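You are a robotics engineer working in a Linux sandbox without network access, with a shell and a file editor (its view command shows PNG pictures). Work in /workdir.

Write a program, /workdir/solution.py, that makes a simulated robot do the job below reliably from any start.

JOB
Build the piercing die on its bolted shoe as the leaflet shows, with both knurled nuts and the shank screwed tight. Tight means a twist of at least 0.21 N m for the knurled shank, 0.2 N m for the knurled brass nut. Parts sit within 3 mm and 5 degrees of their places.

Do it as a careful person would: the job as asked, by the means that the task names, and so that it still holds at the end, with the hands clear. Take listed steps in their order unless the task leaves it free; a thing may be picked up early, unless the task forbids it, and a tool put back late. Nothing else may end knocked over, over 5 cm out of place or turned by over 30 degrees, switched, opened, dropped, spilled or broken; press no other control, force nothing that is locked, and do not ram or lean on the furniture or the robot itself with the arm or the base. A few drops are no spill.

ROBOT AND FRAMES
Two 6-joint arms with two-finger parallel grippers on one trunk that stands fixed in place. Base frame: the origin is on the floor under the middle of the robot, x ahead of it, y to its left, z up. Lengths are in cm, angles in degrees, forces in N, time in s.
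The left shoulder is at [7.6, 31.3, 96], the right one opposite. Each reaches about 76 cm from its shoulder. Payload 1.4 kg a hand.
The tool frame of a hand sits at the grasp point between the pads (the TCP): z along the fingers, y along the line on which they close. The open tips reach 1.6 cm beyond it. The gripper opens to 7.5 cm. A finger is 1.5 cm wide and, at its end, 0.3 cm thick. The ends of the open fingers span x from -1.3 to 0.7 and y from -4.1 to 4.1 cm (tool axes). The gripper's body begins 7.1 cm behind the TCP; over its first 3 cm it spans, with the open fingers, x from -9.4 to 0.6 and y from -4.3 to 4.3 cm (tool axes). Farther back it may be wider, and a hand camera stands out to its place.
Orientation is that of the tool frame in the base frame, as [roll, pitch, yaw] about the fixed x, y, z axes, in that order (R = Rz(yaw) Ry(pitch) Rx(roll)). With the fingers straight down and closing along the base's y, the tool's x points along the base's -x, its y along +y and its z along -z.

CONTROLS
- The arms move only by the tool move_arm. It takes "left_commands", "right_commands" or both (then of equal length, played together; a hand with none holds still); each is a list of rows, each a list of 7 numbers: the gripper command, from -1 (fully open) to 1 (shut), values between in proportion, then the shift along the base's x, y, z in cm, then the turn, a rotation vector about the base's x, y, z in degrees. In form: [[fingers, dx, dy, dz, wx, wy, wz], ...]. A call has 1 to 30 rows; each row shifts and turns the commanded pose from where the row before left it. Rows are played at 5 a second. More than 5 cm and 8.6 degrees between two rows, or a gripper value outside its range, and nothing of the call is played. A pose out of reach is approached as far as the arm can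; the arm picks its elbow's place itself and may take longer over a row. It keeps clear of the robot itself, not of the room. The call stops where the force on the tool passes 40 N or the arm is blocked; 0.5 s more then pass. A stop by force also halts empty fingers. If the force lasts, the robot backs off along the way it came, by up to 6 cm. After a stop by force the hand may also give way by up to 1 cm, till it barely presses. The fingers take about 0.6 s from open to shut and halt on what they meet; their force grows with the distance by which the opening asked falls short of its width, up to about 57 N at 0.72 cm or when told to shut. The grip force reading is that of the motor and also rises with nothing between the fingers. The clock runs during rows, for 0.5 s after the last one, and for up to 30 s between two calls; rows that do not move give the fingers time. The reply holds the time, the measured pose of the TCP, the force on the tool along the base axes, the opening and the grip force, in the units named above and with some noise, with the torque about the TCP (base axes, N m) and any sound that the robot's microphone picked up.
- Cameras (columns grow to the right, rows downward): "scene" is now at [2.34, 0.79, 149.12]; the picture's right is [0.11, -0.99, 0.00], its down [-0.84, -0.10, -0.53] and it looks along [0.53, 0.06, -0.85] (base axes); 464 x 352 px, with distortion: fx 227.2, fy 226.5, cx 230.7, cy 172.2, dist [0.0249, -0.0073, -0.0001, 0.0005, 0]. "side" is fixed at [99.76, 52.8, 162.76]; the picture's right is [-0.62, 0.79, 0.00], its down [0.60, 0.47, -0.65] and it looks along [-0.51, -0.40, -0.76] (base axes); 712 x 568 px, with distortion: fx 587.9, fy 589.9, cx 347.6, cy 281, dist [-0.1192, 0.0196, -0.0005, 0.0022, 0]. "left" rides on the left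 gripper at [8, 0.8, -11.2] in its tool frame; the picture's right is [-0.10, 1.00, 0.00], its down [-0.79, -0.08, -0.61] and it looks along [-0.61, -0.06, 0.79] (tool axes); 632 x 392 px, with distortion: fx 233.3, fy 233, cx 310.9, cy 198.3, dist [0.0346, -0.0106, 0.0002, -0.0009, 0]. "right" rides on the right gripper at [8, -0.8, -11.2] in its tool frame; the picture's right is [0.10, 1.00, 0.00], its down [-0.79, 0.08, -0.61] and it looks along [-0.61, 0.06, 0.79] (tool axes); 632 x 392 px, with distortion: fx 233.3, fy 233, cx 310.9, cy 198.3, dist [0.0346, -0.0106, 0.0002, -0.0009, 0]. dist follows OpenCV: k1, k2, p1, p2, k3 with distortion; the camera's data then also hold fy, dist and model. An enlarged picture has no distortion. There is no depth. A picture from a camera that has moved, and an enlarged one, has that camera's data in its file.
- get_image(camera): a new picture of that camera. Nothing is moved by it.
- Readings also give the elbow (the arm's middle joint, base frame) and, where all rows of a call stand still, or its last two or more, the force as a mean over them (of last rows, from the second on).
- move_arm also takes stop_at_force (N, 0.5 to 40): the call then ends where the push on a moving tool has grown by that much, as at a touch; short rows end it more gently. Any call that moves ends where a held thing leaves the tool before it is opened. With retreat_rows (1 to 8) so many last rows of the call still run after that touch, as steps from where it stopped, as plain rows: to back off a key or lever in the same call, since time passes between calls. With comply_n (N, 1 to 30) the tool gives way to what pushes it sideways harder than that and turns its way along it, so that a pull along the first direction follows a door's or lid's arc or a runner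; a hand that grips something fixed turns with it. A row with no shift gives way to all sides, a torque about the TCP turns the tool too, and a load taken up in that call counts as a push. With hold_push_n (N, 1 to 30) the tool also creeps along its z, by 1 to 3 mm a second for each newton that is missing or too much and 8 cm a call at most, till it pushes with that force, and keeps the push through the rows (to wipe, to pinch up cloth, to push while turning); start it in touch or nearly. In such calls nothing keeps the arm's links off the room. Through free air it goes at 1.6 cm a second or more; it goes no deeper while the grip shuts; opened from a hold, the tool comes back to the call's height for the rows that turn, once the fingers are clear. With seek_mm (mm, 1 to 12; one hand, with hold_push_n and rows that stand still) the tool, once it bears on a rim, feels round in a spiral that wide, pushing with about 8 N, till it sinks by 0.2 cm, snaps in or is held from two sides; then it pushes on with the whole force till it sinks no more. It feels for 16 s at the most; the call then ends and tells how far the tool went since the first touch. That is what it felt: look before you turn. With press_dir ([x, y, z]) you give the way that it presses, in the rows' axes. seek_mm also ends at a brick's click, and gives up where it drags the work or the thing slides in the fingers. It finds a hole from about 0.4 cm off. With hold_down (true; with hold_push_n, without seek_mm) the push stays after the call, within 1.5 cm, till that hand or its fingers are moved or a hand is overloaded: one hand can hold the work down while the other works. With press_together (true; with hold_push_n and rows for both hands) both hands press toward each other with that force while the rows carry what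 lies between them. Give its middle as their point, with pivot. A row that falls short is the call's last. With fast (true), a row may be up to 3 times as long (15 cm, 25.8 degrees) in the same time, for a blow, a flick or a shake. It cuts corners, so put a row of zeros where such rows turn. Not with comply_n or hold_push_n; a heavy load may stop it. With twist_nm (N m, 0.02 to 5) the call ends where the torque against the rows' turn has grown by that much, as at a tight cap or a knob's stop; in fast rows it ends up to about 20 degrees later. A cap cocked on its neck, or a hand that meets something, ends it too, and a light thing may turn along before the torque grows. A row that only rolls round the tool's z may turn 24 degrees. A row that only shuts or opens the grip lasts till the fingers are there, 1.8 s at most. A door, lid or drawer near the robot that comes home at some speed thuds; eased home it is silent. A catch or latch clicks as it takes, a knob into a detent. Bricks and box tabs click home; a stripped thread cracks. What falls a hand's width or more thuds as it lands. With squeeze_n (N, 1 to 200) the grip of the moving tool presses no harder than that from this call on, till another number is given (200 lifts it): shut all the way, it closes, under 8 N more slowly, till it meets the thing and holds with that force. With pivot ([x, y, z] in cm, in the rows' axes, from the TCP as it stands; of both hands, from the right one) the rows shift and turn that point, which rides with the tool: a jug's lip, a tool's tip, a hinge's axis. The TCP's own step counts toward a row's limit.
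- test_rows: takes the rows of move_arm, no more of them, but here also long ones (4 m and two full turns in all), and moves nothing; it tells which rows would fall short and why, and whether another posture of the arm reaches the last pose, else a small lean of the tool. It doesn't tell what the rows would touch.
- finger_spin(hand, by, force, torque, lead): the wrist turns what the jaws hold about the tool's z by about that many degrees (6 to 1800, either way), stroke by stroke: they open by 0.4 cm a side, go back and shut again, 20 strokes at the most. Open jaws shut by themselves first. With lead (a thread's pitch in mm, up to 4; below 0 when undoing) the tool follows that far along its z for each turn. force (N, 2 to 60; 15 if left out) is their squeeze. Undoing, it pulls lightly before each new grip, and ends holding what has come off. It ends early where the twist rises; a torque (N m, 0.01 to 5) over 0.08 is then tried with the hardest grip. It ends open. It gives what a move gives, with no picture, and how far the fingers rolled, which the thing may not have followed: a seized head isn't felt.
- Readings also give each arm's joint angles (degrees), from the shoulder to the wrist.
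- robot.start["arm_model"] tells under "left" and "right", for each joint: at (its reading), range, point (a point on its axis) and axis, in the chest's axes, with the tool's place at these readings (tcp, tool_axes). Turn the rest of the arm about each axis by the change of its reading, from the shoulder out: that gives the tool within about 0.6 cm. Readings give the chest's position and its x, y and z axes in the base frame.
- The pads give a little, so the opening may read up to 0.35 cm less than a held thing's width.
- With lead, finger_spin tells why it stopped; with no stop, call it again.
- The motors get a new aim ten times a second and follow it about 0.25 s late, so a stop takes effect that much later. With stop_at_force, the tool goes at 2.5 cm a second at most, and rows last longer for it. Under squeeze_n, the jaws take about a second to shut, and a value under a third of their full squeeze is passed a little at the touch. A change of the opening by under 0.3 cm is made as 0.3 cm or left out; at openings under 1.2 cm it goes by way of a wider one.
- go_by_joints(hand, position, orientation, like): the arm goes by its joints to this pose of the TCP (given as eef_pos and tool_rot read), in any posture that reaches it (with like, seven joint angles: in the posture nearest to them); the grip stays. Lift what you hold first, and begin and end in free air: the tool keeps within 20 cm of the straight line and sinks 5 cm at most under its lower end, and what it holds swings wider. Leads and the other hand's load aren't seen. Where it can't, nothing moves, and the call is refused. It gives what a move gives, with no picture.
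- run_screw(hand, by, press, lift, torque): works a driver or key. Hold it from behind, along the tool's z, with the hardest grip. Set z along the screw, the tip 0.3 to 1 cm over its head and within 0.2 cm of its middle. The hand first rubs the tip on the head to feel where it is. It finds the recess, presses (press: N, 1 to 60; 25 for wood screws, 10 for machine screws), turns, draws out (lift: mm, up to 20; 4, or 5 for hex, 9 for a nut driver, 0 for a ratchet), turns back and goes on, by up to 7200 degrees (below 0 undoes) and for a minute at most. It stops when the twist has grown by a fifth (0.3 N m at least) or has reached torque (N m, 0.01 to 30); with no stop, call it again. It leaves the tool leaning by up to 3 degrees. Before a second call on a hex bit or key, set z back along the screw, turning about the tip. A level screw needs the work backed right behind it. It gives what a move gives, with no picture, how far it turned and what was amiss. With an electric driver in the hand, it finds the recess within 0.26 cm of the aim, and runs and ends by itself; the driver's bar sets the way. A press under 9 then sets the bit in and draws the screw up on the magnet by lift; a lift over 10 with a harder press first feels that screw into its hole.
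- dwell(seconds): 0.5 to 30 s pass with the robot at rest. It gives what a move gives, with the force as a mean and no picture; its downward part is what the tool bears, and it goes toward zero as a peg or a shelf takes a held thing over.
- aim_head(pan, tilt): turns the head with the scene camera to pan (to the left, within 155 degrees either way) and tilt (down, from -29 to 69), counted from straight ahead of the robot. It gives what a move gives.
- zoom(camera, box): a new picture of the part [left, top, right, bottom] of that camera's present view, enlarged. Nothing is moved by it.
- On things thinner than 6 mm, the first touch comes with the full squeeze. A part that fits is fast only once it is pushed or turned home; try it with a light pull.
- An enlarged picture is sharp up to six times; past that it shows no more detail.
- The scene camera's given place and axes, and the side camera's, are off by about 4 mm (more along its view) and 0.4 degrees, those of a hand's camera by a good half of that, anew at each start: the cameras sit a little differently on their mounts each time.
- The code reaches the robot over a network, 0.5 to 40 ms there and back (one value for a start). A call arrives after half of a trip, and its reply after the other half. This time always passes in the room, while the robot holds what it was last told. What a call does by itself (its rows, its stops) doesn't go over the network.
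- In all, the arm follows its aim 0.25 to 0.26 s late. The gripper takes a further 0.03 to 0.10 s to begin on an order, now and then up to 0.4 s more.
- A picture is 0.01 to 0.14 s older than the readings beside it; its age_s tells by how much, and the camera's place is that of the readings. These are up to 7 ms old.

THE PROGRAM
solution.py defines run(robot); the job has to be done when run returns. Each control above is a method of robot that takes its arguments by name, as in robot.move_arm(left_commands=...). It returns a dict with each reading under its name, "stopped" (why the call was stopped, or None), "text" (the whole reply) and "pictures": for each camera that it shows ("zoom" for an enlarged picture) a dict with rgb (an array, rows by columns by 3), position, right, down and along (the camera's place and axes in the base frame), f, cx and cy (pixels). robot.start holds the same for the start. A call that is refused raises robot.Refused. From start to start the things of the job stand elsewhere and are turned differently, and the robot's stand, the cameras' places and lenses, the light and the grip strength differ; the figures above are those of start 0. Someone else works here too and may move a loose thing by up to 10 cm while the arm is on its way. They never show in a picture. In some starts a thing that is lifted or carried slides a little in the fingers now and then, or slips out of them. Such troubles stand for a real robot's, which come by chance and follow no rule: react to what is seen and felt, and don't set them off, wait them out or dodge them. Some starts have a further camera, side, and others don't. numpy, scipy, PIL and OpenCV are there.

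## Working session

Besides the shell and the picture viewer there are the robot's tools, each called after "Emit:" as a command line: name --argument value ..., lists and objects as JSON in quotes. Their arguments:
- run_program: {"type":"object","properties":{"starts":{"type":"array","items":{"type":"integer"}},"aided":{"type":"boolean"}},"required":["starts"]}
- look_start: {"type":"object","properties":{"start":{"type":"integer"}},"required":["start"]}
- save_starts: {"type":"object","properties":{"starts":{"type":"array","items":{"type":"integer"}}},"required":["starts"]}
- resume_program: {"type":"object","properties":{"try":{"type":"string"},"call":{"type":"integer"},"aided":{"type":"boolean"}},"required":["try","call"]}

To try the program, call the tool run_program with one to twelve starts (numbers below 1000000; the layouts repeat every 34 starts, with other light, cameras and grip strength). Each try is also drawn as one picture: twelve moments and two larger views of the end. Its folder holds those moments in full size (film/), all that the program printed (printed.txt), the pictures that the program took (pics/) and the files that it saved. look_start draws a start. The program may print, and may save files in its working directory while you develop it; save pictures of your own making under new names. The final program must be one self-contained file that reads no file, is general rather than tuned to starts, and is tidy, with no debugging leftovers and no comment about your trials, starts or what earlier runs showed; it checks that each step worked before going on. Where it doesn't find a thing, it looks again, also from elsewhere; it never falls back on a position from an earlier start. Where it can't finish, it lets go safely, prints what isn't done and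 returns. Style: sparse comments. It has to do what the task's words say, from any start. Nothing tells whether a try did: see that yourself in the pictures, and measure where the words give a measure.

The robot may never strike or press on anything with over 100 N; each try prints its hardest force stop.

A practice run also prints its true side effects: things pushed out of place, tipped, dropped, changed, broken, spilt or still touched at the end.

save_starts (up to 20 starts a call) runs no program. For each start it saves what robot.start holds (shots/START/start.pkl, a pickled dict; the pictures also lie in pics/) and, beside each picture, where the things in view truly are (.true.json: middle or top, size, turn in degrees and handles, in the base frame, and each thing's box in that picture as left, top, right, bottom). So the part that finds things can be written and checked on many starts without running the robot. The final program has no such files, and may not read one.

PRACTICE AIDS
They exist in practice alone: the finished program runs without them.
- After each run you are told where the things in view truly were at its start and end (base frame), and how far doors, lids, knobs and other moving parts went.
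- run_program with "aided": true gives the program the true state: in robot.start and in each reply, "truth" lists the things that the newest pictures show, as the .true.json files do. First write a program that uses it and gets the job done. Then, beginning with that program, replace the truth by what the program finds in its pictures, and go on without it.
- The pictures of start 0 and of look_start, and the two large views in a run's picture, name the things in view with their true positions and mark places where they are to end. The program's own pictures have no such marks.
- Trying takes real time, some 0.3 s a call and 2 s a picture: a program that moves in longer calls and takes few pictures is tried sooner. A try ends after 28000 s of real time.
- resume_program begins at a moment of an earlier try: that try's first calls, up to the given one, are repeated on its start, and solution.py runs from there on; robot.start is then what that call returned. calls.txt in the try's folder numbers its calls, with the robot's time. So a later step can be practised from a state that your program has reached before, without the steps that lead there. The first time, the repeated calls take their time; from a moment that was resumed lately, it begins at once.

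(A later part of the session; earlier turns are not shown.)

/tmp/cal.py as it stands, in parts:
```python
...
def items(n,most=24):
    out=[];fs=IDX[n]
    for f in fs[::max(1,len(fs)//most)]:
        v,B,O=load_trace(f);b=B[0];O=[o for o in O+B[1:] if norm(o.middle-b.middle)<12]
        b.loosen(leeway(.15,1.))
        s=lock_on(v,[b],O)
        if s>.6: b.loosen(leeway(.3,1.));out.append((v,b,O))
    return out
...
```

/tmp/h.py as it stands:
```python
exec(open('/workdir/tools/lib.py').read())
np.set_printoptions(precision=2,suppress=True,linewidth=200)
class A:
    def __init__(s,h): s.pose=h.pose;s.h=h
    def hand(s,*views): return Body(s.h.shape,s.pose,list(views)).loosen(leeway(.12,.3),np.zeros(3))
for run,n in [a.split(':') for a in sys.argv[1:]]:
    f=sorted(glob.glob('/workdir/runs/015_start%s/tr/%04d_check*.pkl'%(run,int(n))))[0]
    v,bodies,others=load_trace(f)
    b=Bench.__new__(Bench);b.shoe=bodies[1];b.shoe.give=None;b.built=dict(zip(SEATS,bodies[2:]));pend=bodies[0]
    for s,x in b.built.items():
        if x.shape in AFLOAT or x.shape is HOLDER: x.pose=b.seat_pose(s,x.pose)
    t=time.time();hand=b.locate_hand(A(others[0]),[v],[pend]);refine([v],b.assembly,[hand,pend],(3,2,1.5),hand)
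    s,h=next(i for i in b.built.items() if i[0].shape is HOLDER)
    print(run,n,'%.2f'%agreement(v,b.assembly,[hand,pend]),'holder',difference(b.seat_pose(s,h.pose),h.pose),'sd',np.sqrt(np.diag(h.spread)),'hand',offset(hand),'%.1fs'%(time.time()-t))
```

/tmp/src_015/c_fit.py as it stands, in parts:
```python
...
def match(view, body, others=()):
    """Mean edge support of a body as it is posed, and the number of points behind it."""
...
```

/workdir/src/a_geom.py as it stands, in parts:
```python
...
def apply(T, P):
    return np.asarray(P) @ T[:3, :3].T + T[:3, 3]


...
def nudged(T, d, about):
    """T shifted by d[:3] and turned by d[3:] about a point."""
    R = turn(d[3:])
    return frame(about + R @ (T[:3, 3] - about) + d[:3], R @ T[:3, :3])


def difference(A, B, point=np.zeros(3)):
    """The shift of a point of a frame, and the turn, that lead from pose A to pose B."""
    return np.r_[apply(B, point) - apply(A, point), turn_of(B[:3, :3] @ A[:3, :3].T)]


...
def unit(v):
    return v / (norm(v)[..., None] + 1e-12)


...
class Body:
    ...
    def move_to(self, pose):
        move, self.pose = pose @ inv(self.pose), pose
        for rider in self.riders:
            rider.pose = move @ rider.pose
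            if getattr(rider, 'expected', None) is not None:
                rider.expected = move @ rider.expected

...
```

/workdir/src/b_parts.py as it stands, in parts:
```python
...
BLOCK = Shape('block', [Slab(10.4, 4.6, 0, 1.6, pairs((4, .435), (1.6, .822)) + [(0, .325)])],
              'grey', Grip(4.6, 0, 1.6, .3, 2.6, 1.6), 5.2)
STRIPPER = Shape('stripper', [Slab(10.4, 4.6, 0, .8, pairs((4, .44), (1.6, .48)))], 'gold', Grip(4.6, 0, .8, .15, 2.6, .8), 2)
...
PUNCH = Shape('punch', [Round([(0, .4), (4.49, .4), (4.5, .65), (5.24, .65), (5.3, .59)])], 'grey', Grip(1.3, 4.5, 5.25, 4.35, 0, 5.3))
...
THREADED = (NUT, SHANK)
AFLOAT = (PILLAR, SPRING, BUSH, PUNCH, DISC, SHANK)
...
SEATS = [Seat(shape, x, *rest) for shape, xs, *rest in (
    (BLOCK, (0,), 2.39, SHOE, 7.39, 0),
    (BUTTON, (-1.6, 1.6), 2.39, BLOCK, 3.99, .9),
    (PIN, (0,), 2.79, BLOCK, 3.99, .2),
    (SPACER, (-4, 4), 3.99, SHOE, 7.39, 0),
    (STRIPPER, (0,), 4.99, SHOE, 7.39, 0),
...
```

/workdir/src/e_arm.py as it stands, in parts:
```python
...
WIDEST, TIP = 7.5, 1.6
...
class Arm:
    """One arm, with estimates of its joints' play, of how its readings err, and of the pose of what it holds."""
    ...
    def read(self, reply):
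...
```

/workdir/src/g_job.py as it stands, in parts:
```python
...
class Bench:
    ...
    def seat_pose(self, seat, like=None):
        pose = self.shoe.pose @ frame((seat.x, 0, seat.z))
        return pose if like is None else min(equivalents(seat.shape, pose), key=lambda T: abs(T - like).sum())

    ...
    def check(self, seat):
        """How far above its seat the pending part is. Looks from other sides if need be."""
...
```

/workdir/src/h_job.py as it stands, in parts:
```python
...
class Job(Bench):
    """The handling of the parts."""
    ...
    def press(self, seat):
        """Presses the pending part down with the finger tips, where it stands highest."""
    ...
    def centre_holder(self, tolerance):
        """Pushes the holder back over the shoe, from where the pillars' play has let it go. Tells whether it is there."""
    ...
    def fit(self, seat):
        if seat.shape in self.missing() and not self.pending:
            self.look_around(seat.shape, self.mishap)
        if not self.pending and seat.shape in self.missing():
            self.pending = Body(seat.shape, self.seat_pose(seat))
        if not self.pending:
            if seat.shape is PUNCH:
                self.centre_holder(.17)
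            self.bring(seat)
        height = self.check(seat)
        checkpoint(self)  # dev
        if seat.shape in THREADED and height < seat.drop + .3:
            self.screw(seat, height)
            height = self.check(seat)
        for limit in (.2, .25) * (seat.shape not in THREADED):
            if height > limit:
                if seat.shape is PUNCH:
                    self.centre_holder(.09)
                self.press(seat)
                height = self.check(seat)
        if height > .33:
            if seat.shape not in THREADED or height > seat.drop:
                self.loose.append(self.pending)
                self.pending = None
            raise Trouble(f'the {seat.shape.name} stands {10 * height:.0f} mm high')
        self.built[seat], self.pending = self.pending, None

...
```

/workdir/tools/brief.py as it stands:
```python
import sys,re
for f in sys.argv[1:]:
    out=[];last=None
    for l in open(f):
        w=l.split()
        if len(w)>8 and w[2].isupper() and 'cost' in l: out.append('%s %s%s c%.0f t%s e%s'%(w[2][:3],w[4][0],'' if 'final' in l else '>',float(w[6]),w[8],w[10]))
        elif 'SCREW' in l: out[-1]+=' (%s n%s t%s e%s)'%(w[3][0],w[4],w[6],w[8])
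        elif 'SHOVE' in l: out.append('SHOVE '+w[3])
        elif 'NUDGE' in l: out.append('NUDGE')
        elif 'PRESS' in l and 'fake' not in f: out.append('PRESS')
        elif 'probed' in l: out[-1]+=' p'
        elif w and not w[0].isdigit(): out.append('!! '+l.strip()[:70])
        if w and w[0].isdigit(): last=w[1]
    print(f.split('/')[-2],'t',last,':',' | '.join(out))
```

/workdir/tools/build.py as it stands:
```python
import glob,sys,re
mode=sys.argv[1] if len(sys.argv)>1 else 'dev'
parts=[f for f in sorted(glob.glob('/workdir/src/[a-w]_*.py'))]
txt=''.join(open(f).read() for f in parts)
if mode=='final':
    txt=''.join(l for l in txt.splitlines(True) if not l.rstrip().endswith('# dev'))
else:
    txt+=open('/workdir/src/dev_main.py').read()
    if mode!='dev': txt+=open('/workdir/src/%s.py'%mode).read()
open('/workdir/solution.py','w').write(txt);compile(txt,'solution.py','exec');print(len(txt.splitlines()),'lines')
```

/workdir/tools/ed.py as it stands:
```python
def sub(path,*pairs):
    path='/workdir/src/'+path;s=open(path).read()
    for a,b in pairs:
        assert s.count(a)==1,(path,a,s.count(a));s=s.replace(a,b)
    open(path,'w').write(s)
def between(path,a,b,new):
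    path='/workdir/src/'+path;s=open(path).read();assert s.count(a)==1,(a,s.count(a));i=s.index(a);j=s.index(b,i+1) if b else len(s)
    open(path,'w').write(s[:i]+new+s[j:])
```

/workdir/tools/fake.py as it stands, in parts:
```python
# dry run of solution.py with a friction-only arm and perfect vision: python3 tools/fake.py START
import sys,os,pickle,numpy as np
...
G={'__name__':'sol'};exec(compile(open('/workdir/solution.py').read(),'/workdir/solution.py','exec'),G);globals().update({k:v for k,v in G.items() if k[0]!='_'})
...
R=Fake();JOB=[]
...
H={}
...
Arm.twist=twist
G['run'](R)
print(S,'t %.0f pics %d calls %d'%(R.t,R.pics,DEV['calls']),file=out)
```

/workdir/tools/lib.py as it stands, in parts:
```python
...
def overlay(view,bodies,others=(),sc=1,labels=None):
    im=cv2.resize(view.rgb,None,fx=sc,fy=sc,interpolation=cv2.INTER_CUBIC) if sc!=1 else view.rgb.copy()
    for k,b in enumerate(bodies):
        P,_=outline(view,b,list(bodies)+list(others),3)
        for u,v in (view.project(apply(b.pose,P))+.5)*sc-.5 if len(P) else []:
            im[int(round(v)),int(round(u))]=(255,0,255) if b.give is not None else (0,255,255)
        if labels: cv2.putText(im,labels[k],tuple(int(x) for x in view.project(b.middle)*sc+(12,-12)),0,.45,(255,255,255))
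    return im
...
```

```bash
cd /workdir; ls runs/015_start7/tr | tail -3; python3 /tmp/h.py 2:904 4:920 4:928 4:935 4:1022 4:1030 4:1038 4:1072 4:1096 7:$(ls runs/015_start7/tr | grep check | tail -1 | cut -c1-4)  4:$(ls runs/015_start4/tr | grep check | tail -1 | cut -c1-4); grep "check \(bush\|spring\|pillar\)" runs/015_start*/log.txt | cut -c6-130
```

```text
0746_check.pkl
0753_check.jpg
0753_check.pkl
2 904 0.74 holder [-0.   -0.02 -0.    0.04  0.03 -1.25] sd [0.03 0.04 0.02 0.16 0.18 0.17] hand [-0.01 -0.01  0.02  0.07 -0.12 -0.36] 2.0s
4 920 0.91 holder [ 0.09  0.    0.01 -0.05 -0.1  -0.25] sd [0.03 0.05 0.02 0.18 0.17 0.15] hand [ 0.02  0.    0.01  0.03  0.11 -0.  ] 0.6s
4 928 0.81 holder [0.07 0.16 0.   0.05 0.06 0.02] sd [0.03 0.03 0.02 0.14 0.16 0.14] hand [ 0.03  0.12 -0.    0.09  0.05  0.08] 0.7s
4 935 0.81 holder [0.1  0.12 0.01 0.11 0.05 0.22] sd [0.03 0.03 0.02 0.14 0.17 0.15] hand [0.02 0.07 0.02 0.07 0.02 0.11] 0.7s
4 1022 0.88 holder [ 0.14  0.01 -0.    0.02 -0.09  0.  ] sd [0.03 0.05 0.02 0.19 0.17 0.16] hand [ 0.05 -0.02 -0.02 -0.03  0.21  0.02] 0.7s
4 1030 0.84 holder [ 0.13  0.11  0.    0.07  0.11 -0.03] sd [0.03 0.03 0.02 0.14 0.17 0.17] hand [ 0.03  0.14  0.03 -0.21  0.11 -0.2 ] 0.7s
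4 1038 0.82 holder [-0.07 -0.04 -0.    0.11 -0.05 -0.12] sd [0.03 0.03 0.02 0.15 0.18 0.17] hand [ 0.03 -0.03 -0.05 -0.07  0.05 -0.09] 0.7s
4 1072 0.76 holder [-0.04 -0.02  0.   -0.07  0.01 -0.36] sd [0.03 0.08 0.02 0.15 0.17 0.16] hand [-0.   -0.04  0.   -0.06 -0.09 -0.15] 2.2s
4 1096 0.79 holder [-0.08 -0.08 -0.   -0.07 -0.02 -0.16] sd [0.03 0.03 0.02 0.14 0.17 0.15] hand [-0.02 -0.06 -0.    0.08 -0.05  0.01] 2.4s
7 0753 0.80 holder [-0.03 -0.03 -0.   -0.06 -0.07 -1.39] sd [0.03 0.05 0.02 0.17 0.18 0.14] hand [-0.    0.02  0.02  0.07  0.02 -0.37] 2.2s
4 1233 0.79 holder [ 0.08  0.06  0.    0.03  0.03 -1.15] sd [0.03 0.06 0.02 0.14 0.17 0.2 ] hand [ 0.   -0.02  0.03 -0.02 -0.05 -0.06] 1.7s
015_start2/log.txt:466 576   check pillar 0.84 [ 0.01 -0.03 -0.02 -0.31 -0.09 -0.  ] hand [ 0.02  0.01 -0.    0.01  0.   -0.0
015_start2/log.txt:488 603   check pillar 0.77 [ 0.03  0.02 -0.07  0.19  0.1   0.  ] hand [-0.   -0.    0.04  0.03 -0.12  0. 
015_start2/log.txt:535 654   check spring 0.72 [ 0.05 -0.   -0.03  0.42  0.01  0.  ] hand [ 0.05 -0.06 -0.    0.07  0.02 -0.1
015_start2/log.txt:560 683   check spring 0.78 [ 0.05  0.01 -0.04 -0.02  0.18 -0.  ] hand [ 0.13 -0.13 -0.05 -0.04 -0.16 -0.0
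015_start2/log.txt:583 716   check bush 0.77 [ 0.02 -0.09 -0.08 -0.34 -0.12 -0.  ] hand [ 0.15  0.08  0.02 -0.11 -0.01  0.03]
015_start2/log.txt:602 741   check bush 0.76 [ 0.06 -0.03 -0.09 -0.08 -0.09 -0.  ] hand [ 0.05 -0.09 -0.1  -0.05 -0.08 -0.03]
015_start4/log.txt:458 589   check pillar 0.84 [-0.   -0.03 -0.   -0.16  0.21 -0.  ] hand [ 0.02  0.01  0.04 -0.04 -0.07 -0.0
015_start4/log.txt:483 614   check pillar 0.84 [ 0.    0.04 -0.04  0.06  0.22  0.  ] hand [ 0.01 -0.04  0.04  0.01  0.01 -0. 
015_start4/log.txt:507 647   check spring 0.79 [ 0.07 -0.02 -0.03  0.28  0.16  0.  ] hand [ 0.1  -0.15  0.03  0.07 -0.12 -0.1
015_start4/log.txt:527 673   check spring 0.82 [ 0.06  0.03  0.03  0.26 -0.16 -0.  ] hand [ 0.11 -0.15 -0.01  0.08  0.05  0.0
015_start4/log.txt:546 696   check bush 0.73 [ 0.07 -0.05  0.16  0.05 -0.32  0.  ] hand [-0.05  0.01  0.04  0.02 -0.23 -0.03]
015_start4/log.txt:572 732   check bush 0.70 [ 0.03  0.07  0.05 -0.02  0.14  0.  ] hand [ 0.06  0.07  0.02  0.13 -0.03  0.02]
015_start5/log.txt:428 617   check pillar 0.80 [ 0.01 -0.03 -0.01 -0.09  0.01 -0.  ] hand [ 0.02 -0.06 -0.   -0.07 -0.04  0. 
015_start5/log.txt:451 647   check pillar 0.99 [ 0.   -0.01 -0.   -0.08  0.03  0.  ] hand [-0.05 -0.06 -0.03  0.    0.06  0.0
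015_start5/log.txt:472 678   check spring 0.84 [ 0.05  0.07  0.14 -0.02 -0.11  0.  ] hand [ 0.08  0.03  0.08  0.09 -0.25  0.0
015_start5/log.txt:497 710   check spring 0.79 [ 0.1  -0.02  0.02  0.13 -0.11  0.  ] hand [ 0.06 -0.08 -0.02  0.05 -0.06  0.1
015_start5/log.txt:520 739   check bush 0.80 [ 0.01 -0.05 -0.05 -0.14  0.13  0.  ] hand [ 0.13  0.01 -0.01 -0.2  -0.07 -0.05]
015_start5/log.txt:542 764   check bush 0.76 [ 0.09 -0.03 -0.18 -0.02 -0.18 -0.  ] hand [ 0.1  -0.05  0.    0.05 -0.18  0.07]
015_start7/log.txt:454 572   check pillar 0.81 [-0.13 -0.01 -0.11 -0.3   0.68  0.  ] hand [ 0.03  0.01 -0.05  0.03  0.01 -0.0
015_start7/log.txt:475 601   check pillar 0.82 [ 0.    0.03 -0.03  0.39  0.23  0.  ] hand [ 0.15  0.04  0.03 -0.13 -0.16  0.1
015_start7/log.txt:498 631   check spring 0.86 [ 0.03 -0.11  0.04 -0.36 -0.08  0.  ] hand [-0.   -0.06  0.01 -0.19 -0.09  0.0
015_start7/log.txt:522 660   check spring 0.80 [ 0.03  0.01  0.05 -0.37 -0.08  0.  ] hand [ 0.02  0.08  0.08  0.03 -0.12 -0.1
015_start7/log.txt:542 682   check bush 0.79 [ 0.08 -0.13  0.12  0.04 -0.26  0.  ] hand [ 0.04 -0.07  0.02 -0.1  -0.25 -0.19]
015_start7/log.txt:565 715   check bush 0.82 [ 0.03  0.04  0.06  0.12  0.13 -0.  ] hand [ 0.03  0.04  0.01 -0.06 -0.08  0.02]
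```

```bash
cd /workdir; cat >> /tmp/h.py <<'E'
    IM=globals().setdefault('IM',[]);IM.append(overlay(v,b.assembly,[hand,pend],1))
    for s,x in b.built.items():
        if x.shape in AFLOAT+(STRIPPER,BLOCK) and x.shape is not PUNCH: print('    ',x.name,difference(b.seat_pose(s,x.pose),x.pose,x.shape.middle),'%.2f %d'%match(v,x,b.assembly+[hand,pend]))
    print('    shoe',match(v,b.shoe,b.assembly+[hand,pend]),match(v,h,b.assembly+[hand,pend]))
cv2.imwrite('/workdir/pics/m.png',np.hstack(IM)[...,::-1])
E
python3 /tmp/h.py 2:904 7:753
```

```text
2 904 0.74 holder [-0.   -0.02 -0.    0.04  0.03 -1.25] sd [0.03 0.04 0.02 0.16 0.18 0.17] hand [-0.01 -0.01  0.02  0.07 -0.12 -0.36] 2.3s
     block [ 0.03 -0.    0.    0.01  0.02 -0.2 ] 0.58 113
     stripper [-0.01  0.02 -0.   -0.03  0.02  0.66] 0.72 126
     pillar [-0.19 -0.04 -0.01  0.29  0.02 -1.25] 0.77 19
     pillar [ 0.19 -0.02  0.    0.09  0.1  -1.25] 0.75 57
     spring [-0.18 -0.01 -0.01  0.04  0.03 -1.25] 0.20 26
     spring [ 0.18 -0.02  0.    0.04  0.03 -1.25] 0.00 0
     bush [-0.16 -0.03 -0.01  0.05  0.04 -1.25] 0.72 64
     bush [ 0.15 -0.01  0.    0.06  0.02 -1.25] 0.82 61
     disc [ 0.04 -0.05 -0.    0.02  0.04 -1.25] 0.89 216
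    shoe (0.5291111416955961, 212) (0.8726433451820487, 366)
7 753 0.80 holder [-0.03 -0.03 -0.   -0.06 -0.07 -1.39] sd [0.03 0.05 0.02 0.17 0.18 0.14] hand [-0.    0.02  0.02  0.07  0.02 -0.37] 2.3s
     block [-0.   -0.    0.    0.    0.    0.26] 0.69 104
     stripper [ 0.03 -0.   -0.   -0.01  0.    0.16] 0.69 122
     pillar [-0.26 -0.06  0.01  0.27 -0.42 -1.39] 0.85 32
     pillar [ 0.17 -0.08 -0.01  0.45 -0.26 -1.39] 0.64 42
     spring [-0.19 -0.04  0.01 -0.06 -0.08 -1.39] 0.74 24
     spring [ 0.19 -0.04 -0.01 -0.06 -0.07 -1.39] 0.00 0
     bush [-0.22 -0.08  0.02 -0.04 -0.07 -1.39] 0.79 67
     bush [ 0.16 -0.05 -0.01 -0.07 -0.08 -1.39] 0.84 44
     disc [-0.05  0.01 -0.   -0.07 -0.06 -1.39] 0.91 214
    shoe (0.6900926551490824, 221) (0.9029533967006175, 361)
```

View /workdir/pics/m.png

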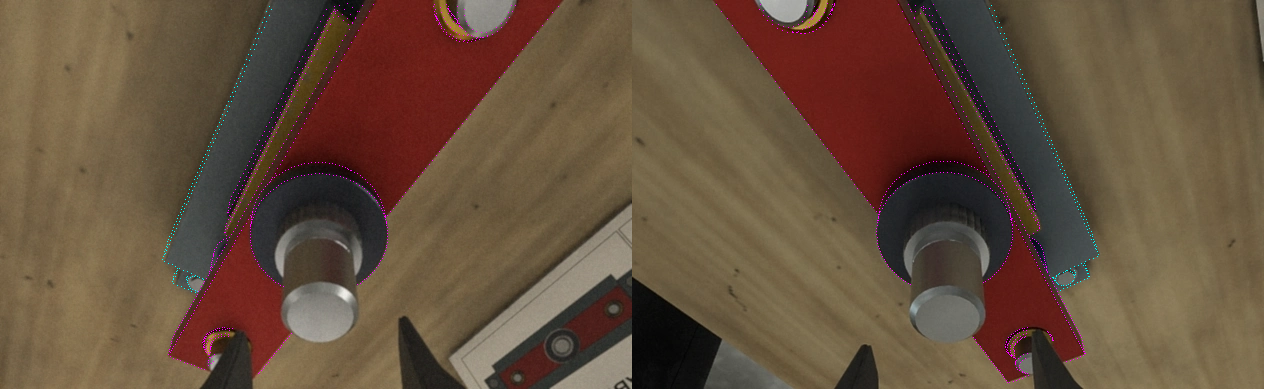

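```bash
cd /workdir; python3 - <<'E'
s=open('tools/fake.py').read()
s=s.replace("G['run'](R)","""_centre=Job.centre_holder
def centre(self,tol):
    h=next(b for b in self.assembly if b.name=='holder');R.width=0
    if len(self.built)==len(SEATS) and 'tw' not in H: H['tw']=1;h.move_to(nudged(h.pose,np.r_[0,.2,0,0,0,-2.5],h.position))
    H['c']=h
    try: return _centre(self,tol)
    finally: H['c']=None
Job.centre_holder=centre
_glide=Arm.glide
def glide(self,goal,pace=1.5,touching=False):
    a=self.pose;r=_glide(self,goal,pace,touching);h=H.get('c')
    if h and touching:
        d=unit((self.pose-a)[:3,3]*(1,1,0))*.1;lever=(apply(self.pose,TIP*Z)-h.position)*(1,1,0)
        h.move_to(nudged(h.pose,np.r_[d/2,np.degrees(np.cross(lever,d))/2/72],h.position))
    return r
Arm.glide=glide
G['run'](R)""")
open('tools/fake.py','w').write(s)
E
sed -i 's/self.centre_holder(.09)/self.centre_holder(.08)/' src/h_job.py; python3 tools/build.py x_try; (for s in 0 2 4 6 8 10 12; do python3 tools/fake.py $s; done > /tmp/f0.txt 2>&1 &) ; for s in 1 3 5 7 9 11 13; do python3 tools/fake.py $s; done 2>&1 | tail -20; sleep 20; cat /tmp/f0.txt; for s in 0 1 2 3 4 5 6 7 8 9 10 11 12 13; do python3 tools/brief.py /tmp/fake_start$s/log.txt | sed 's/BLO.*HOL/HOL/; s/ p p p.*(/ (/'; done; grep "NUDGE" /tmp/fake_start{4,9}/log.txt | cut -c1-150
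```

```text
2323 lines
1 t 843 pics 231 calls 676
3 t 887 pics 232 calls 688
5 t 830 pics 221 calls 661
7 t 814 pics 224 calls 643
9 t 1004 pics 264 calls 804
11 t 789 pics 222 calls 645
13 t 811 pics 224 calls 662
0 t 850 pics 223 calls 660
2 t 886 pics 227 calls 683
4 t 886 pics 239 calls 698
6 t 865 pics 226 calls 650
8 t 828 pics 225 calls 651
10 t 805 pics 218 calls 644
12 t 841 pics 220 calls 649
fake_start0 t 850 : HOL l c0 t0 e52/63 | PUN l c10 t35 e73/70 | PUN l c6 t40 e80/75 | DIS r c4 t35 e57/61 | SHA l c6 t-45 e85/76 p (l n57 t15 e46) | NUDGE | NUDGE | NUDGE | !! The die is built, with both nuts and the shank tight.
fake_start1 t 843 : SHOVE block | HOL r c0 t0 e120/70 | PUN r c6 t40 e80/104 | PUN l c6 t40 e111/65 | DIS r c0 t0 e83/70 | SHA r> c12 t-95 e55/104 | SHA r c6 t-45 e125/82 (r n57 t15 e81) | NUDGE | NUDGE | NUDGE | !! The die is built, with both nuts and the shank tight.
fake_start2 t 886 : HOL l c1 t3 e46/58 | PUN l c9 t20 e58/56 | PUN l c4 t-5 e56/67 | DIS r c1 t-15 e116/60 | SHA r> c11 t115 e57/127 | SHA l c6 t-45 e103/66 p (l n37 t35 e57) | NUDGE | NUDGE | NUDGE | !! The die is built, with both nuts and the shank tight.
fake_start3 t 887 : HOL r c0 t0 e126/62 | PUN r c8 t45 e45/86 | PUN l c6 t40 e113/72 | DIS r c0 t0 e88/65 | SHA r c6 t-45 e97/79 p (r n57 t15 e48) | NUDGE | NUDGE | NUDGE | NUDGE | !! The die is built, with both nuts and the shank tight.
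fake_start4 t 886 : HOL r c2 t-13 e131/61 | PUN l c10 t35 e82/59 | PUN l c6 t35 e83/66 | DIS r c2 t25 e112/60 | SHA r c8 t-45 e104/67 p p (r n31 t40 e56) | NUDGE | NUDGE | NUDGE | !! The die is built, with both nuts and the shank tight.
fake_start5 t 830 : HOL r c0 t0 e141/77 | PUN r c5 t35 e49/93 | PUN l c7 t40 e110/63 | DIS r c0 t0 e78/67 | SHA r c7 t-50 e163/79 p (r n57 t15 e79) | NUDGE | NUDGE | NUDGE | !! The die is built, with both nuts and the shank tight.
fake_start6 t 865 : HOL r c0 t0 e130/68 | PUN r c9 t50 e46/105 | PUN l c6 t40 e120/85 | DIS r c0 t0 e75/70 | SHA r> c11 t115 e49/130 | SHA l c6 t-45 e104/66 p (r n57 t15 e56) | NUDGE | NUDGE | !! The die is built, with both nuts and the shank tight.
fake_start7 t 814 : HOL r c2 t-18 e154/65 | PUN l c5 t10 e78/63 | PUN l c1 t-5 e63/82 | DIS r c2 t25 e111/64 | SHA r c6 t-45 e134/65 p (l n57 t15 e60) | NUDGE | NUDGE | NUDGE | !! The die is built, with both nuts and the shank tight.
fake_start8 t 828 : HOL r c1 t-14 e141/61 | PUN l c4 t10 e73/60 | PUN l c2 t-10 e64/83 | DIS r c1 t-15 e62/58 | SHA r> c10 t95 e89/124 | SHA l c6 t-45 e81/75 p (l n57 t15 e57) | NUDGE | NUDGE | NUDGE | !! The die is built, with both nuts and the shank tight.
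fake_start9 t 1004 : HOL r c3 t-8 e130/65 | PUN l c14 t50 e91/54 | PUN l c10 t50 e89/61 | DIS r c3 t30 e143/64 | SHA r c7 t-45 e56/57 p (r n29 t45 e61) | NUDGE | NUDGE | NUDGE | !! The die is built, with both nuts and the shank tight.
fake_start10 t 805 : HOL l c0 t0 e53/75 | PUN l c2 t-5 e84/71 | PUN l c2 t-5 e61/89 | DIS r> c4 t0 e57/86 | DIS l c0 t0 e101/69 | SHA r c8 t60 e61/70 p (l n57 t15 e76) | NUDGE | NUDGE | NUDGE | !! The die is built, with both nuts and the shank tight.
fake_start11 t 789 : HOL l c0 t0 e82/83 | PUN l c2 t-5 e65/92 | PUN l c2 t-10 e60/93 | DIS r> c6 t30 e54/95 | DIS l c0 t0 e53/88 | SHA l c8 t60 e72/149 p (l n57 t15 e89) | NUDGE | NUDGE | NUDGE | !! The die is built, with both nuts and the shank tight.
fake_start12 t 841 : HOL r c0 t0 e133/72 | PUN l c9 t30 e75/62 | PUN l c5 t30 e101/71 | DIS r c0 t-5 e53/72 | SHA r> c10 t-95 e52/117 | SHA r c6 t-45 e140/68 p (r n57 t15 e61) | NUDGE | NUDGE | NUDGE | !! The die is built, with both nuts and the shank tight.
fake_start13 t 811 : HOL r c0 t0 e104/78 | PUN r c6 t40 e53/93 | PUN l c6 t40 e79/60 | DIS r c0 t0 e54/68 | SHA r c7 t-45 e57/83 p (r n57 t15 e80) | NUDGE | NUDGE | NUDGE | !! The die is built, with both nuts and the shank tight.
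/tmp/fake_start4/log.txt:656 829   NUDGE left [ 1.   -0.04  0.  ] [54.82  9.96 83.99] tilt 15 elbow 67
/tmp/fake_start4/log.txt:669 846   NUDGE right [-1.    0.02  0.  ] [45.98 -9.52 83.99] tilt 0 elbow 74
/tmp/fake_start4/log.txt:682 862   NUDGE left [0. 1. 0.] [50.76 13.8  83.99] tilt 0 elbow 62
/tmp/fake_start9/log.txt:762 960   NUDGE right [-1.    0.05  0.  ] [ 49.88 -13.51  83.99] tilt 0 elbow 65
/tmp/fake_start9/log.txt:778 972   NUDGE left [ 1.   -0.02  0.  ] [58.56  6.1  84.07] tilt 30 elbow 59
/tmp/fake_start9/log.txt:791 989   NUDGE left [0. 1. 0.] [54.23  9.41 83.99] tilt 15 elbow 70
```

```bash
cd /workdir; python3 - <<'E'
exec(open('/workdir/tools/ed.py').read())
sub('h_job.py',('''        for limit in (.2, .25) * (seat.shape not in THREADED):
            if height > limit:
                if seat.shape is PUNCH:
                    self.centre_holder(.08)
                self.press(seat)
                height = self.check(seat)
''','''        for limit in (.2, .25) * (seat.shape not in THREADED):
            # A punch lands on the stripper if the holder is off centre.
            if height > limit and seat.shape is PUNCH:
                self.centre_holder(.08)
                height = self.check(seat)
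            if height > limit:
                self.press(seat)
                height = self.check(seat)
'''))
E
python3 tools/build.py x_try; python3 tools/fake.py 3; python3 tools/brief.py /tmp/fake_start3/log.txt | tail -c 300
```

```text
2325 lines
3 t 887 pics 232 calls 688
r c0 t0 e87/79 | SPR r c2 t20 e67/60 | BUS r c1 t0 e55/68 | BUS r c5 t35 e55/86 | HOL r c0 t0 e126/62 | PUN r c8 t45 e45/86 | PUN l c6 t40 e113/72 | DIS r c0 t0 e88/65 | SHA r c6 t-45 e97/79 p (r n57 t15 e48) | NUDGE | NUDGE | NUDGE | NUDGE | !! The die is built, with both nuts and the shank tight.
```

Emit:
run_program --starts '[6,8,9,14]'

```text
start 6: the program ran to its end; ended at 1974 s after 1987 calls; force stops 0; side effects: none; picture: runs/016_start6/film.png
truly, at the start (base frame, cm): black die block middle [46.1, 43.7, 74.8], turned 12.0 degrees; yellow stripper plate middle [36.2, 9.3, 74.4], turned -122.0 degrees; short locating pin middle [39.4, 35.9, 75.0], turned 125.0 degrees; red punch holder middle [30.6, -37.1, 76.2], turned 75.0 degrees; black backing disc middle [40.1, -56.1, 74.4], turned 16.0 degrees; guide pillar middle [52.9, 34.6, 80.0], turned -103.0 degrees; steel die button middle [49.5, 11.9, 74.8], turned -145.0 degrees; green spacer middle [32.9, 31.8, 74.5], turned 176.0 degrees; blue die spring middle [51.9, -42.5, 76.6], turned -123.0 degrees; brass guide bush middle [56.7, -28.2, 75.2], turned 31.0 degrees; piercing punch middle [50.7, 25.3, 77.2], turned -103.0 degrees; guide pillar middle [51.7, 29.7, 80.0], turned -103.0 degrees; steel die button middle [53.3, 6.0, 74.8], turned 83.0 degrees; green spacer middle [38.2, 29.2, 74.5], turned 29.0 degrees; blue die spring middle [34.6, -13.4, 76.6], turned -47.0 degrees; brass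 guide bush middle [41.5, -31.7, 75.2], turned -165.0 degrees
truly, at the end (base frame, cm): black die block middle [45.0, -5.0, 77.2], turned -90.0 degrees; yellow stripper plate middle [45.0, -5.0, 79.4], turned -90.0 degrees; short locating pin middle [45.0, -5.0, 77.8], turned -79.0 degrees; red punch holder middle [45.0, -5.0, 84.6], turned -92.0 degrees; black backing disc middle [44.9, -5.0, 85.0], turned -45.0 degrees; guide pillar middle [45.2, 3.5, 79.8], turned -143.0 degrees; steel die button middle [45.0, -3.4, 77.2], turned -127.0 degrees; green spacer middle [45.0, -9.0, 78.5], turned 104.0 degrees; blue die spring middle [45.1, 3.5, 79.0], turned -60.0 degrees; brass guide bush middle [45.3, 3.5, 82.8], turned 63.0 degrees; piercing punch middle [45.1, -3.3, 81.9], turned -180.0 degrees; guide pillar middle [44.8, -13.5, 79.8], turned 141.0 degrees; steel die button middle [45.0, -6.6, 77.2], turned -2.0 degrees; green spacer middle [45.0, -1.0, 78.5], turned 29.0 degrees; blue die spring middle [44.8, -13.5, 79.0], turned 2.0 degrees; brass guide bush middle [44.7, -13.5, 82.8], turned -77.0 degrees

start 8: the program ran to its end; ended at 1936 s after 2460 calls; force stops 0; side effects: none; picture: runs/016_start8/film.png
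truly, at the start (base frame, cm): black die block middle [36.4, 26.4, 74.8], turned -37.0 degrees; yellow stripper plate middle [30.2, 38.7, 74.4], turned -35.0 degrees; short locating pin middle [61.5, 37.6, 75.0], turned 42.0 degrees; red punch holder middle [33.6, -23.3, 76.2], turned -88.0 degrees; black backing disc middle [56.0, -22.4, 74.4], turned 62.0 degrees; guide pillar middle [53.0, 39.2, 80.0], turned -95.0 degrees; steel die button middle [46.2, 26.8, 74.8], turned -85.0 degrees; green spacer middle [41.4, 42.8, 74.5], turned -25.0 degrees; blue die spring middle [53.1, -8.9, 76.6], turned -44.0 degrees; brass guide bush middle [58.1, 5.0, 75.2], turned -56.0 degrees; piercing punch middle [52.2, 29.7, 77.2], turned -95.0 degrees; guide pillar middle [52.6, 34.2, 80.0], turned -95.0 degrees; steel die button middle [45.4, 20.4, 74.8], turned -82.0 degrees; green spacer middle [45.9, 42.8, 74.5], turned 93.0 degrees; blue die spring middle [39.8, -18.3, 76.6], turned 92.0 degrees; brass guide bush middle [31.0, -4.2, 75.2], turned 100.0 degrees
truly, at the end (base frame, cm): black die block middle [45.0, 5.0, 77.2], turned -90.0 degrees; yellow stripper plate middle [30.2, 38.7, 74.4], turned -35.0 degrees; short locating pin middle [45.0, 5.1, 77.9], turned 6.0 degrees; red punch holder middle [33.6, -23.3, 76.2], turned -88.0 degrees; black backing disc middle [56.0, -22.4, 74.4], turned 62.0 degrees; guide pillar middle [53.0, 39.2, 80.0], turned -95.0 degrees; steel die button middle [45.0, 6.6, 77.2], turned 82.0 degrees; green spacer middle [45.0, 1.1, 78.5], turned -96.0 degrees; blue die spring middle [53.1, -8.9, 76.6], turned -44.0 degrees; brass guide bush middle [58.1, 5.0, 75.2], turned -56.0 degrees; piercing punch middle [52.2, 29.7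, 77.2], turned -95.0 degrees; guide pillar middle [52.6, 34.2, 80.0], turned -95.0 degrees; steel die button middle [45.0, 3.5, 77.2], turned -101.0 degrees; green spacer middle [45.0, 9.1, 78.5], turned -113.0 degrees; blue die spring middle [39.8, -18.3, 76.6], turned 92.0 degrees; brass guide bush middle [31.0, -4.2, 75.2], turned 100.0 degrees

start 9: the program ran to its end; ended at 1805 s after 1512 calls; force stops 2, the hardest at 48 N; side effects: none; picture: runs/016_start9/film.png
truly, at the start (base frame, cm): black die block middle [44.6, 23.2, 74.8], turned 173.0 degrees; yellow stripper plate middle [44.6, 41.9, 74.4], turned 46.0 degrees; short locating pin middle [52.6, 39.3, 75.0], turned 155.0 degrees; red punch holder middle [41.2, -22.6, 76.2], turned -56.0 degrees; black backing disc middle [37.5, -39.8, 74.4], turned -151.0 degrees; guide pillar middle [65.2, 32.1, 80.0], turned -93.0 degrees; steel die button middle [39.1, 0.8, 74.8], turned -131.0 degrees; green spacer middle [64.2, 8.4, 74.5], turned -8.0 degrees; blue die spring middle [45.7, -42.4, 76.6], turned -35.0 degrees; brass guide bush middle [55.2, -45.5, 75.2], turned 125.0 degrees; piercing punch middle [64.7, 22.6, 77.2], turned -93.0 degrees; guide pillar middle [64.9, 27.1, 80.0], turned -93.0 degrees; steel die button middle [50.8, 30.3, 74.8], turned 83.0 degrees; green spacer middle [51.0, 14.8, 74.5], turned 36.0 degrees; blue die spring middle [62.6, -21.6, 76.6], turned 44.0 degrees; brass guide bush middle [54.2, -37.1, 75.2], turned -162.0 degrees
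truly, at the end (base frame, cm): black die block middle [55.1, -4.9, 77.2], turned -90.0 degrees; yellow stripper plate middle [55.0, -5.0, 79.4], turned 90.0 degrees; short locating pin middle [55.0, -4.9, 77.8], turned 129.0 degrees; red punch holder middle [54.9, -5.0, 84.6], turned -91.0 degrees; black backing disc middle [55.0, -4.9, 85.0], turned -140.0 degrees; guide pillar middle [55.0, 3.5, 79.8], turned -142.0 degrees; steel die button middle [55.1, -6.6, 77.2], turned -64.0 degrees; green spacer middle [55.0, -0.9, 78.5], turned -81.0 degrees; blue die spring middle [54.8, -13.5, 79.0], turned -45.0 degrees; brass guide bush middle [55.1, 3.6, 82.8], turned 164.0 degrees; piercing punch middle [54.9, -6.6, 81.9], turned 173.0 degrees; guide pillar middle [54.9, -13.5, 79.8], turned 167.0 degrees; steel die button middle [55.1, -3.3, 77.2], turned 164.0 degrees; green spacer middle [55.0, -9.0, 78.5], turned 51.0 degrees; blue die spring middle [55.1, 3.6, 79.0], turned 75.0 degrees; brass guide bush middle [54.7, -13.5, 82.8], turned -107.0 degrees

start 14: the program ran to its end; ended at 1095 s after 793 calls; force stops 1, the hardest at 40 N; side effects: none; picture: runs/016_start14/film.png
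truly, at the start (base frame, cm): black die block middle [35.2, 47.8, 74.8], turned 24.0 degrees; yellow stripper plate middle [47.5, 48.3, 74.4], turned 108.0 degrees; short locating pin middle [56.7, 11.7, 75.0], turned 153.0 degrees; red punch holder middle [39.3, -13.1, 76.2], turned -6.0 degrees; black backing disc middle [37.2, 2.2, 74.4], turned 174.0 degrees; guide pillar middle [56.4, 53.9, 80.0], turned -69.0 degrees; steel die button middle [59.4, 17.3, 74.8], turned -90.0 degrees; green spacer middle [41.7, 29.9, 74.5], turned -168.0 degrees; blue die spring middle [65.0, 7.5, 76.6], turned -11.0 degrees; brass guide bush middle [63.7, -1.7, 75.2], turned 47.0 degrees; piercing punch middle [59.8, 45.1, 77.2], turned -69.0 degrees; guide pillar middle [58.2, 49.3, 80.0], turned -69.0 degrees; steel die button middle [48.0, 60.3, 74.8], turned 81.0 degrees; green spacer middle [31.9, 58.1, 74.5], turned -62.0 degrees; blue die spring middle [47.3, -41.6, 76.6], turned -156.0 degrees; brass guide bush middle [64.4, -11.4, 75.2], turned -133.0 degrees
truly, at the end (base frame, cm): black die block middle [49.9, 15.0, 77.2], turned 90.0 degrees; yellow stripper plate middle [50.1, 15.0, 79.4], turned -90.0 degrees; short locating pin middle [49.9, 15.1, 77.8], turned 153.0 degrees; red punch holder middle [49.9, 15.1, 84.6], turned 89.0 degrees; black backing disc middle [50.0, 15.1, 85.0], turned 42.0 degrees; guide pillar middle [50.1, 23.5, 79.8], turned -92.0 degrees; steel die button middle [49.9, 16.7, 77.2], turned 4.0 degrees; green spacer middle [50.0, 10.9, 78.5], turned -97.0 degrees; blue die spring middle [50.1, 23.6, 79.0], turned 97.0 degrees; brass guide bush middle [50.1, 23.5, 82.8], turned 105.0 degrees; piercing punch middle [50.0, 16.7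, 81.9], turned -156.0 degrees; guide pillar middle [49.9, 6.5, 79.8], turned -90.0 degrees; steel die button middle [50.0, 13.5, 77.2], turned 19.0 degrees; green spacer middle [50.0, 19.0, 78.5], turned -64.0 degrees; blue die spring middle [49.8, 6.5, 79.0], turned -96.0 degrees; brass guide bush middle [49.7, 6.5, 82.8], turned -99.0 degrees
```

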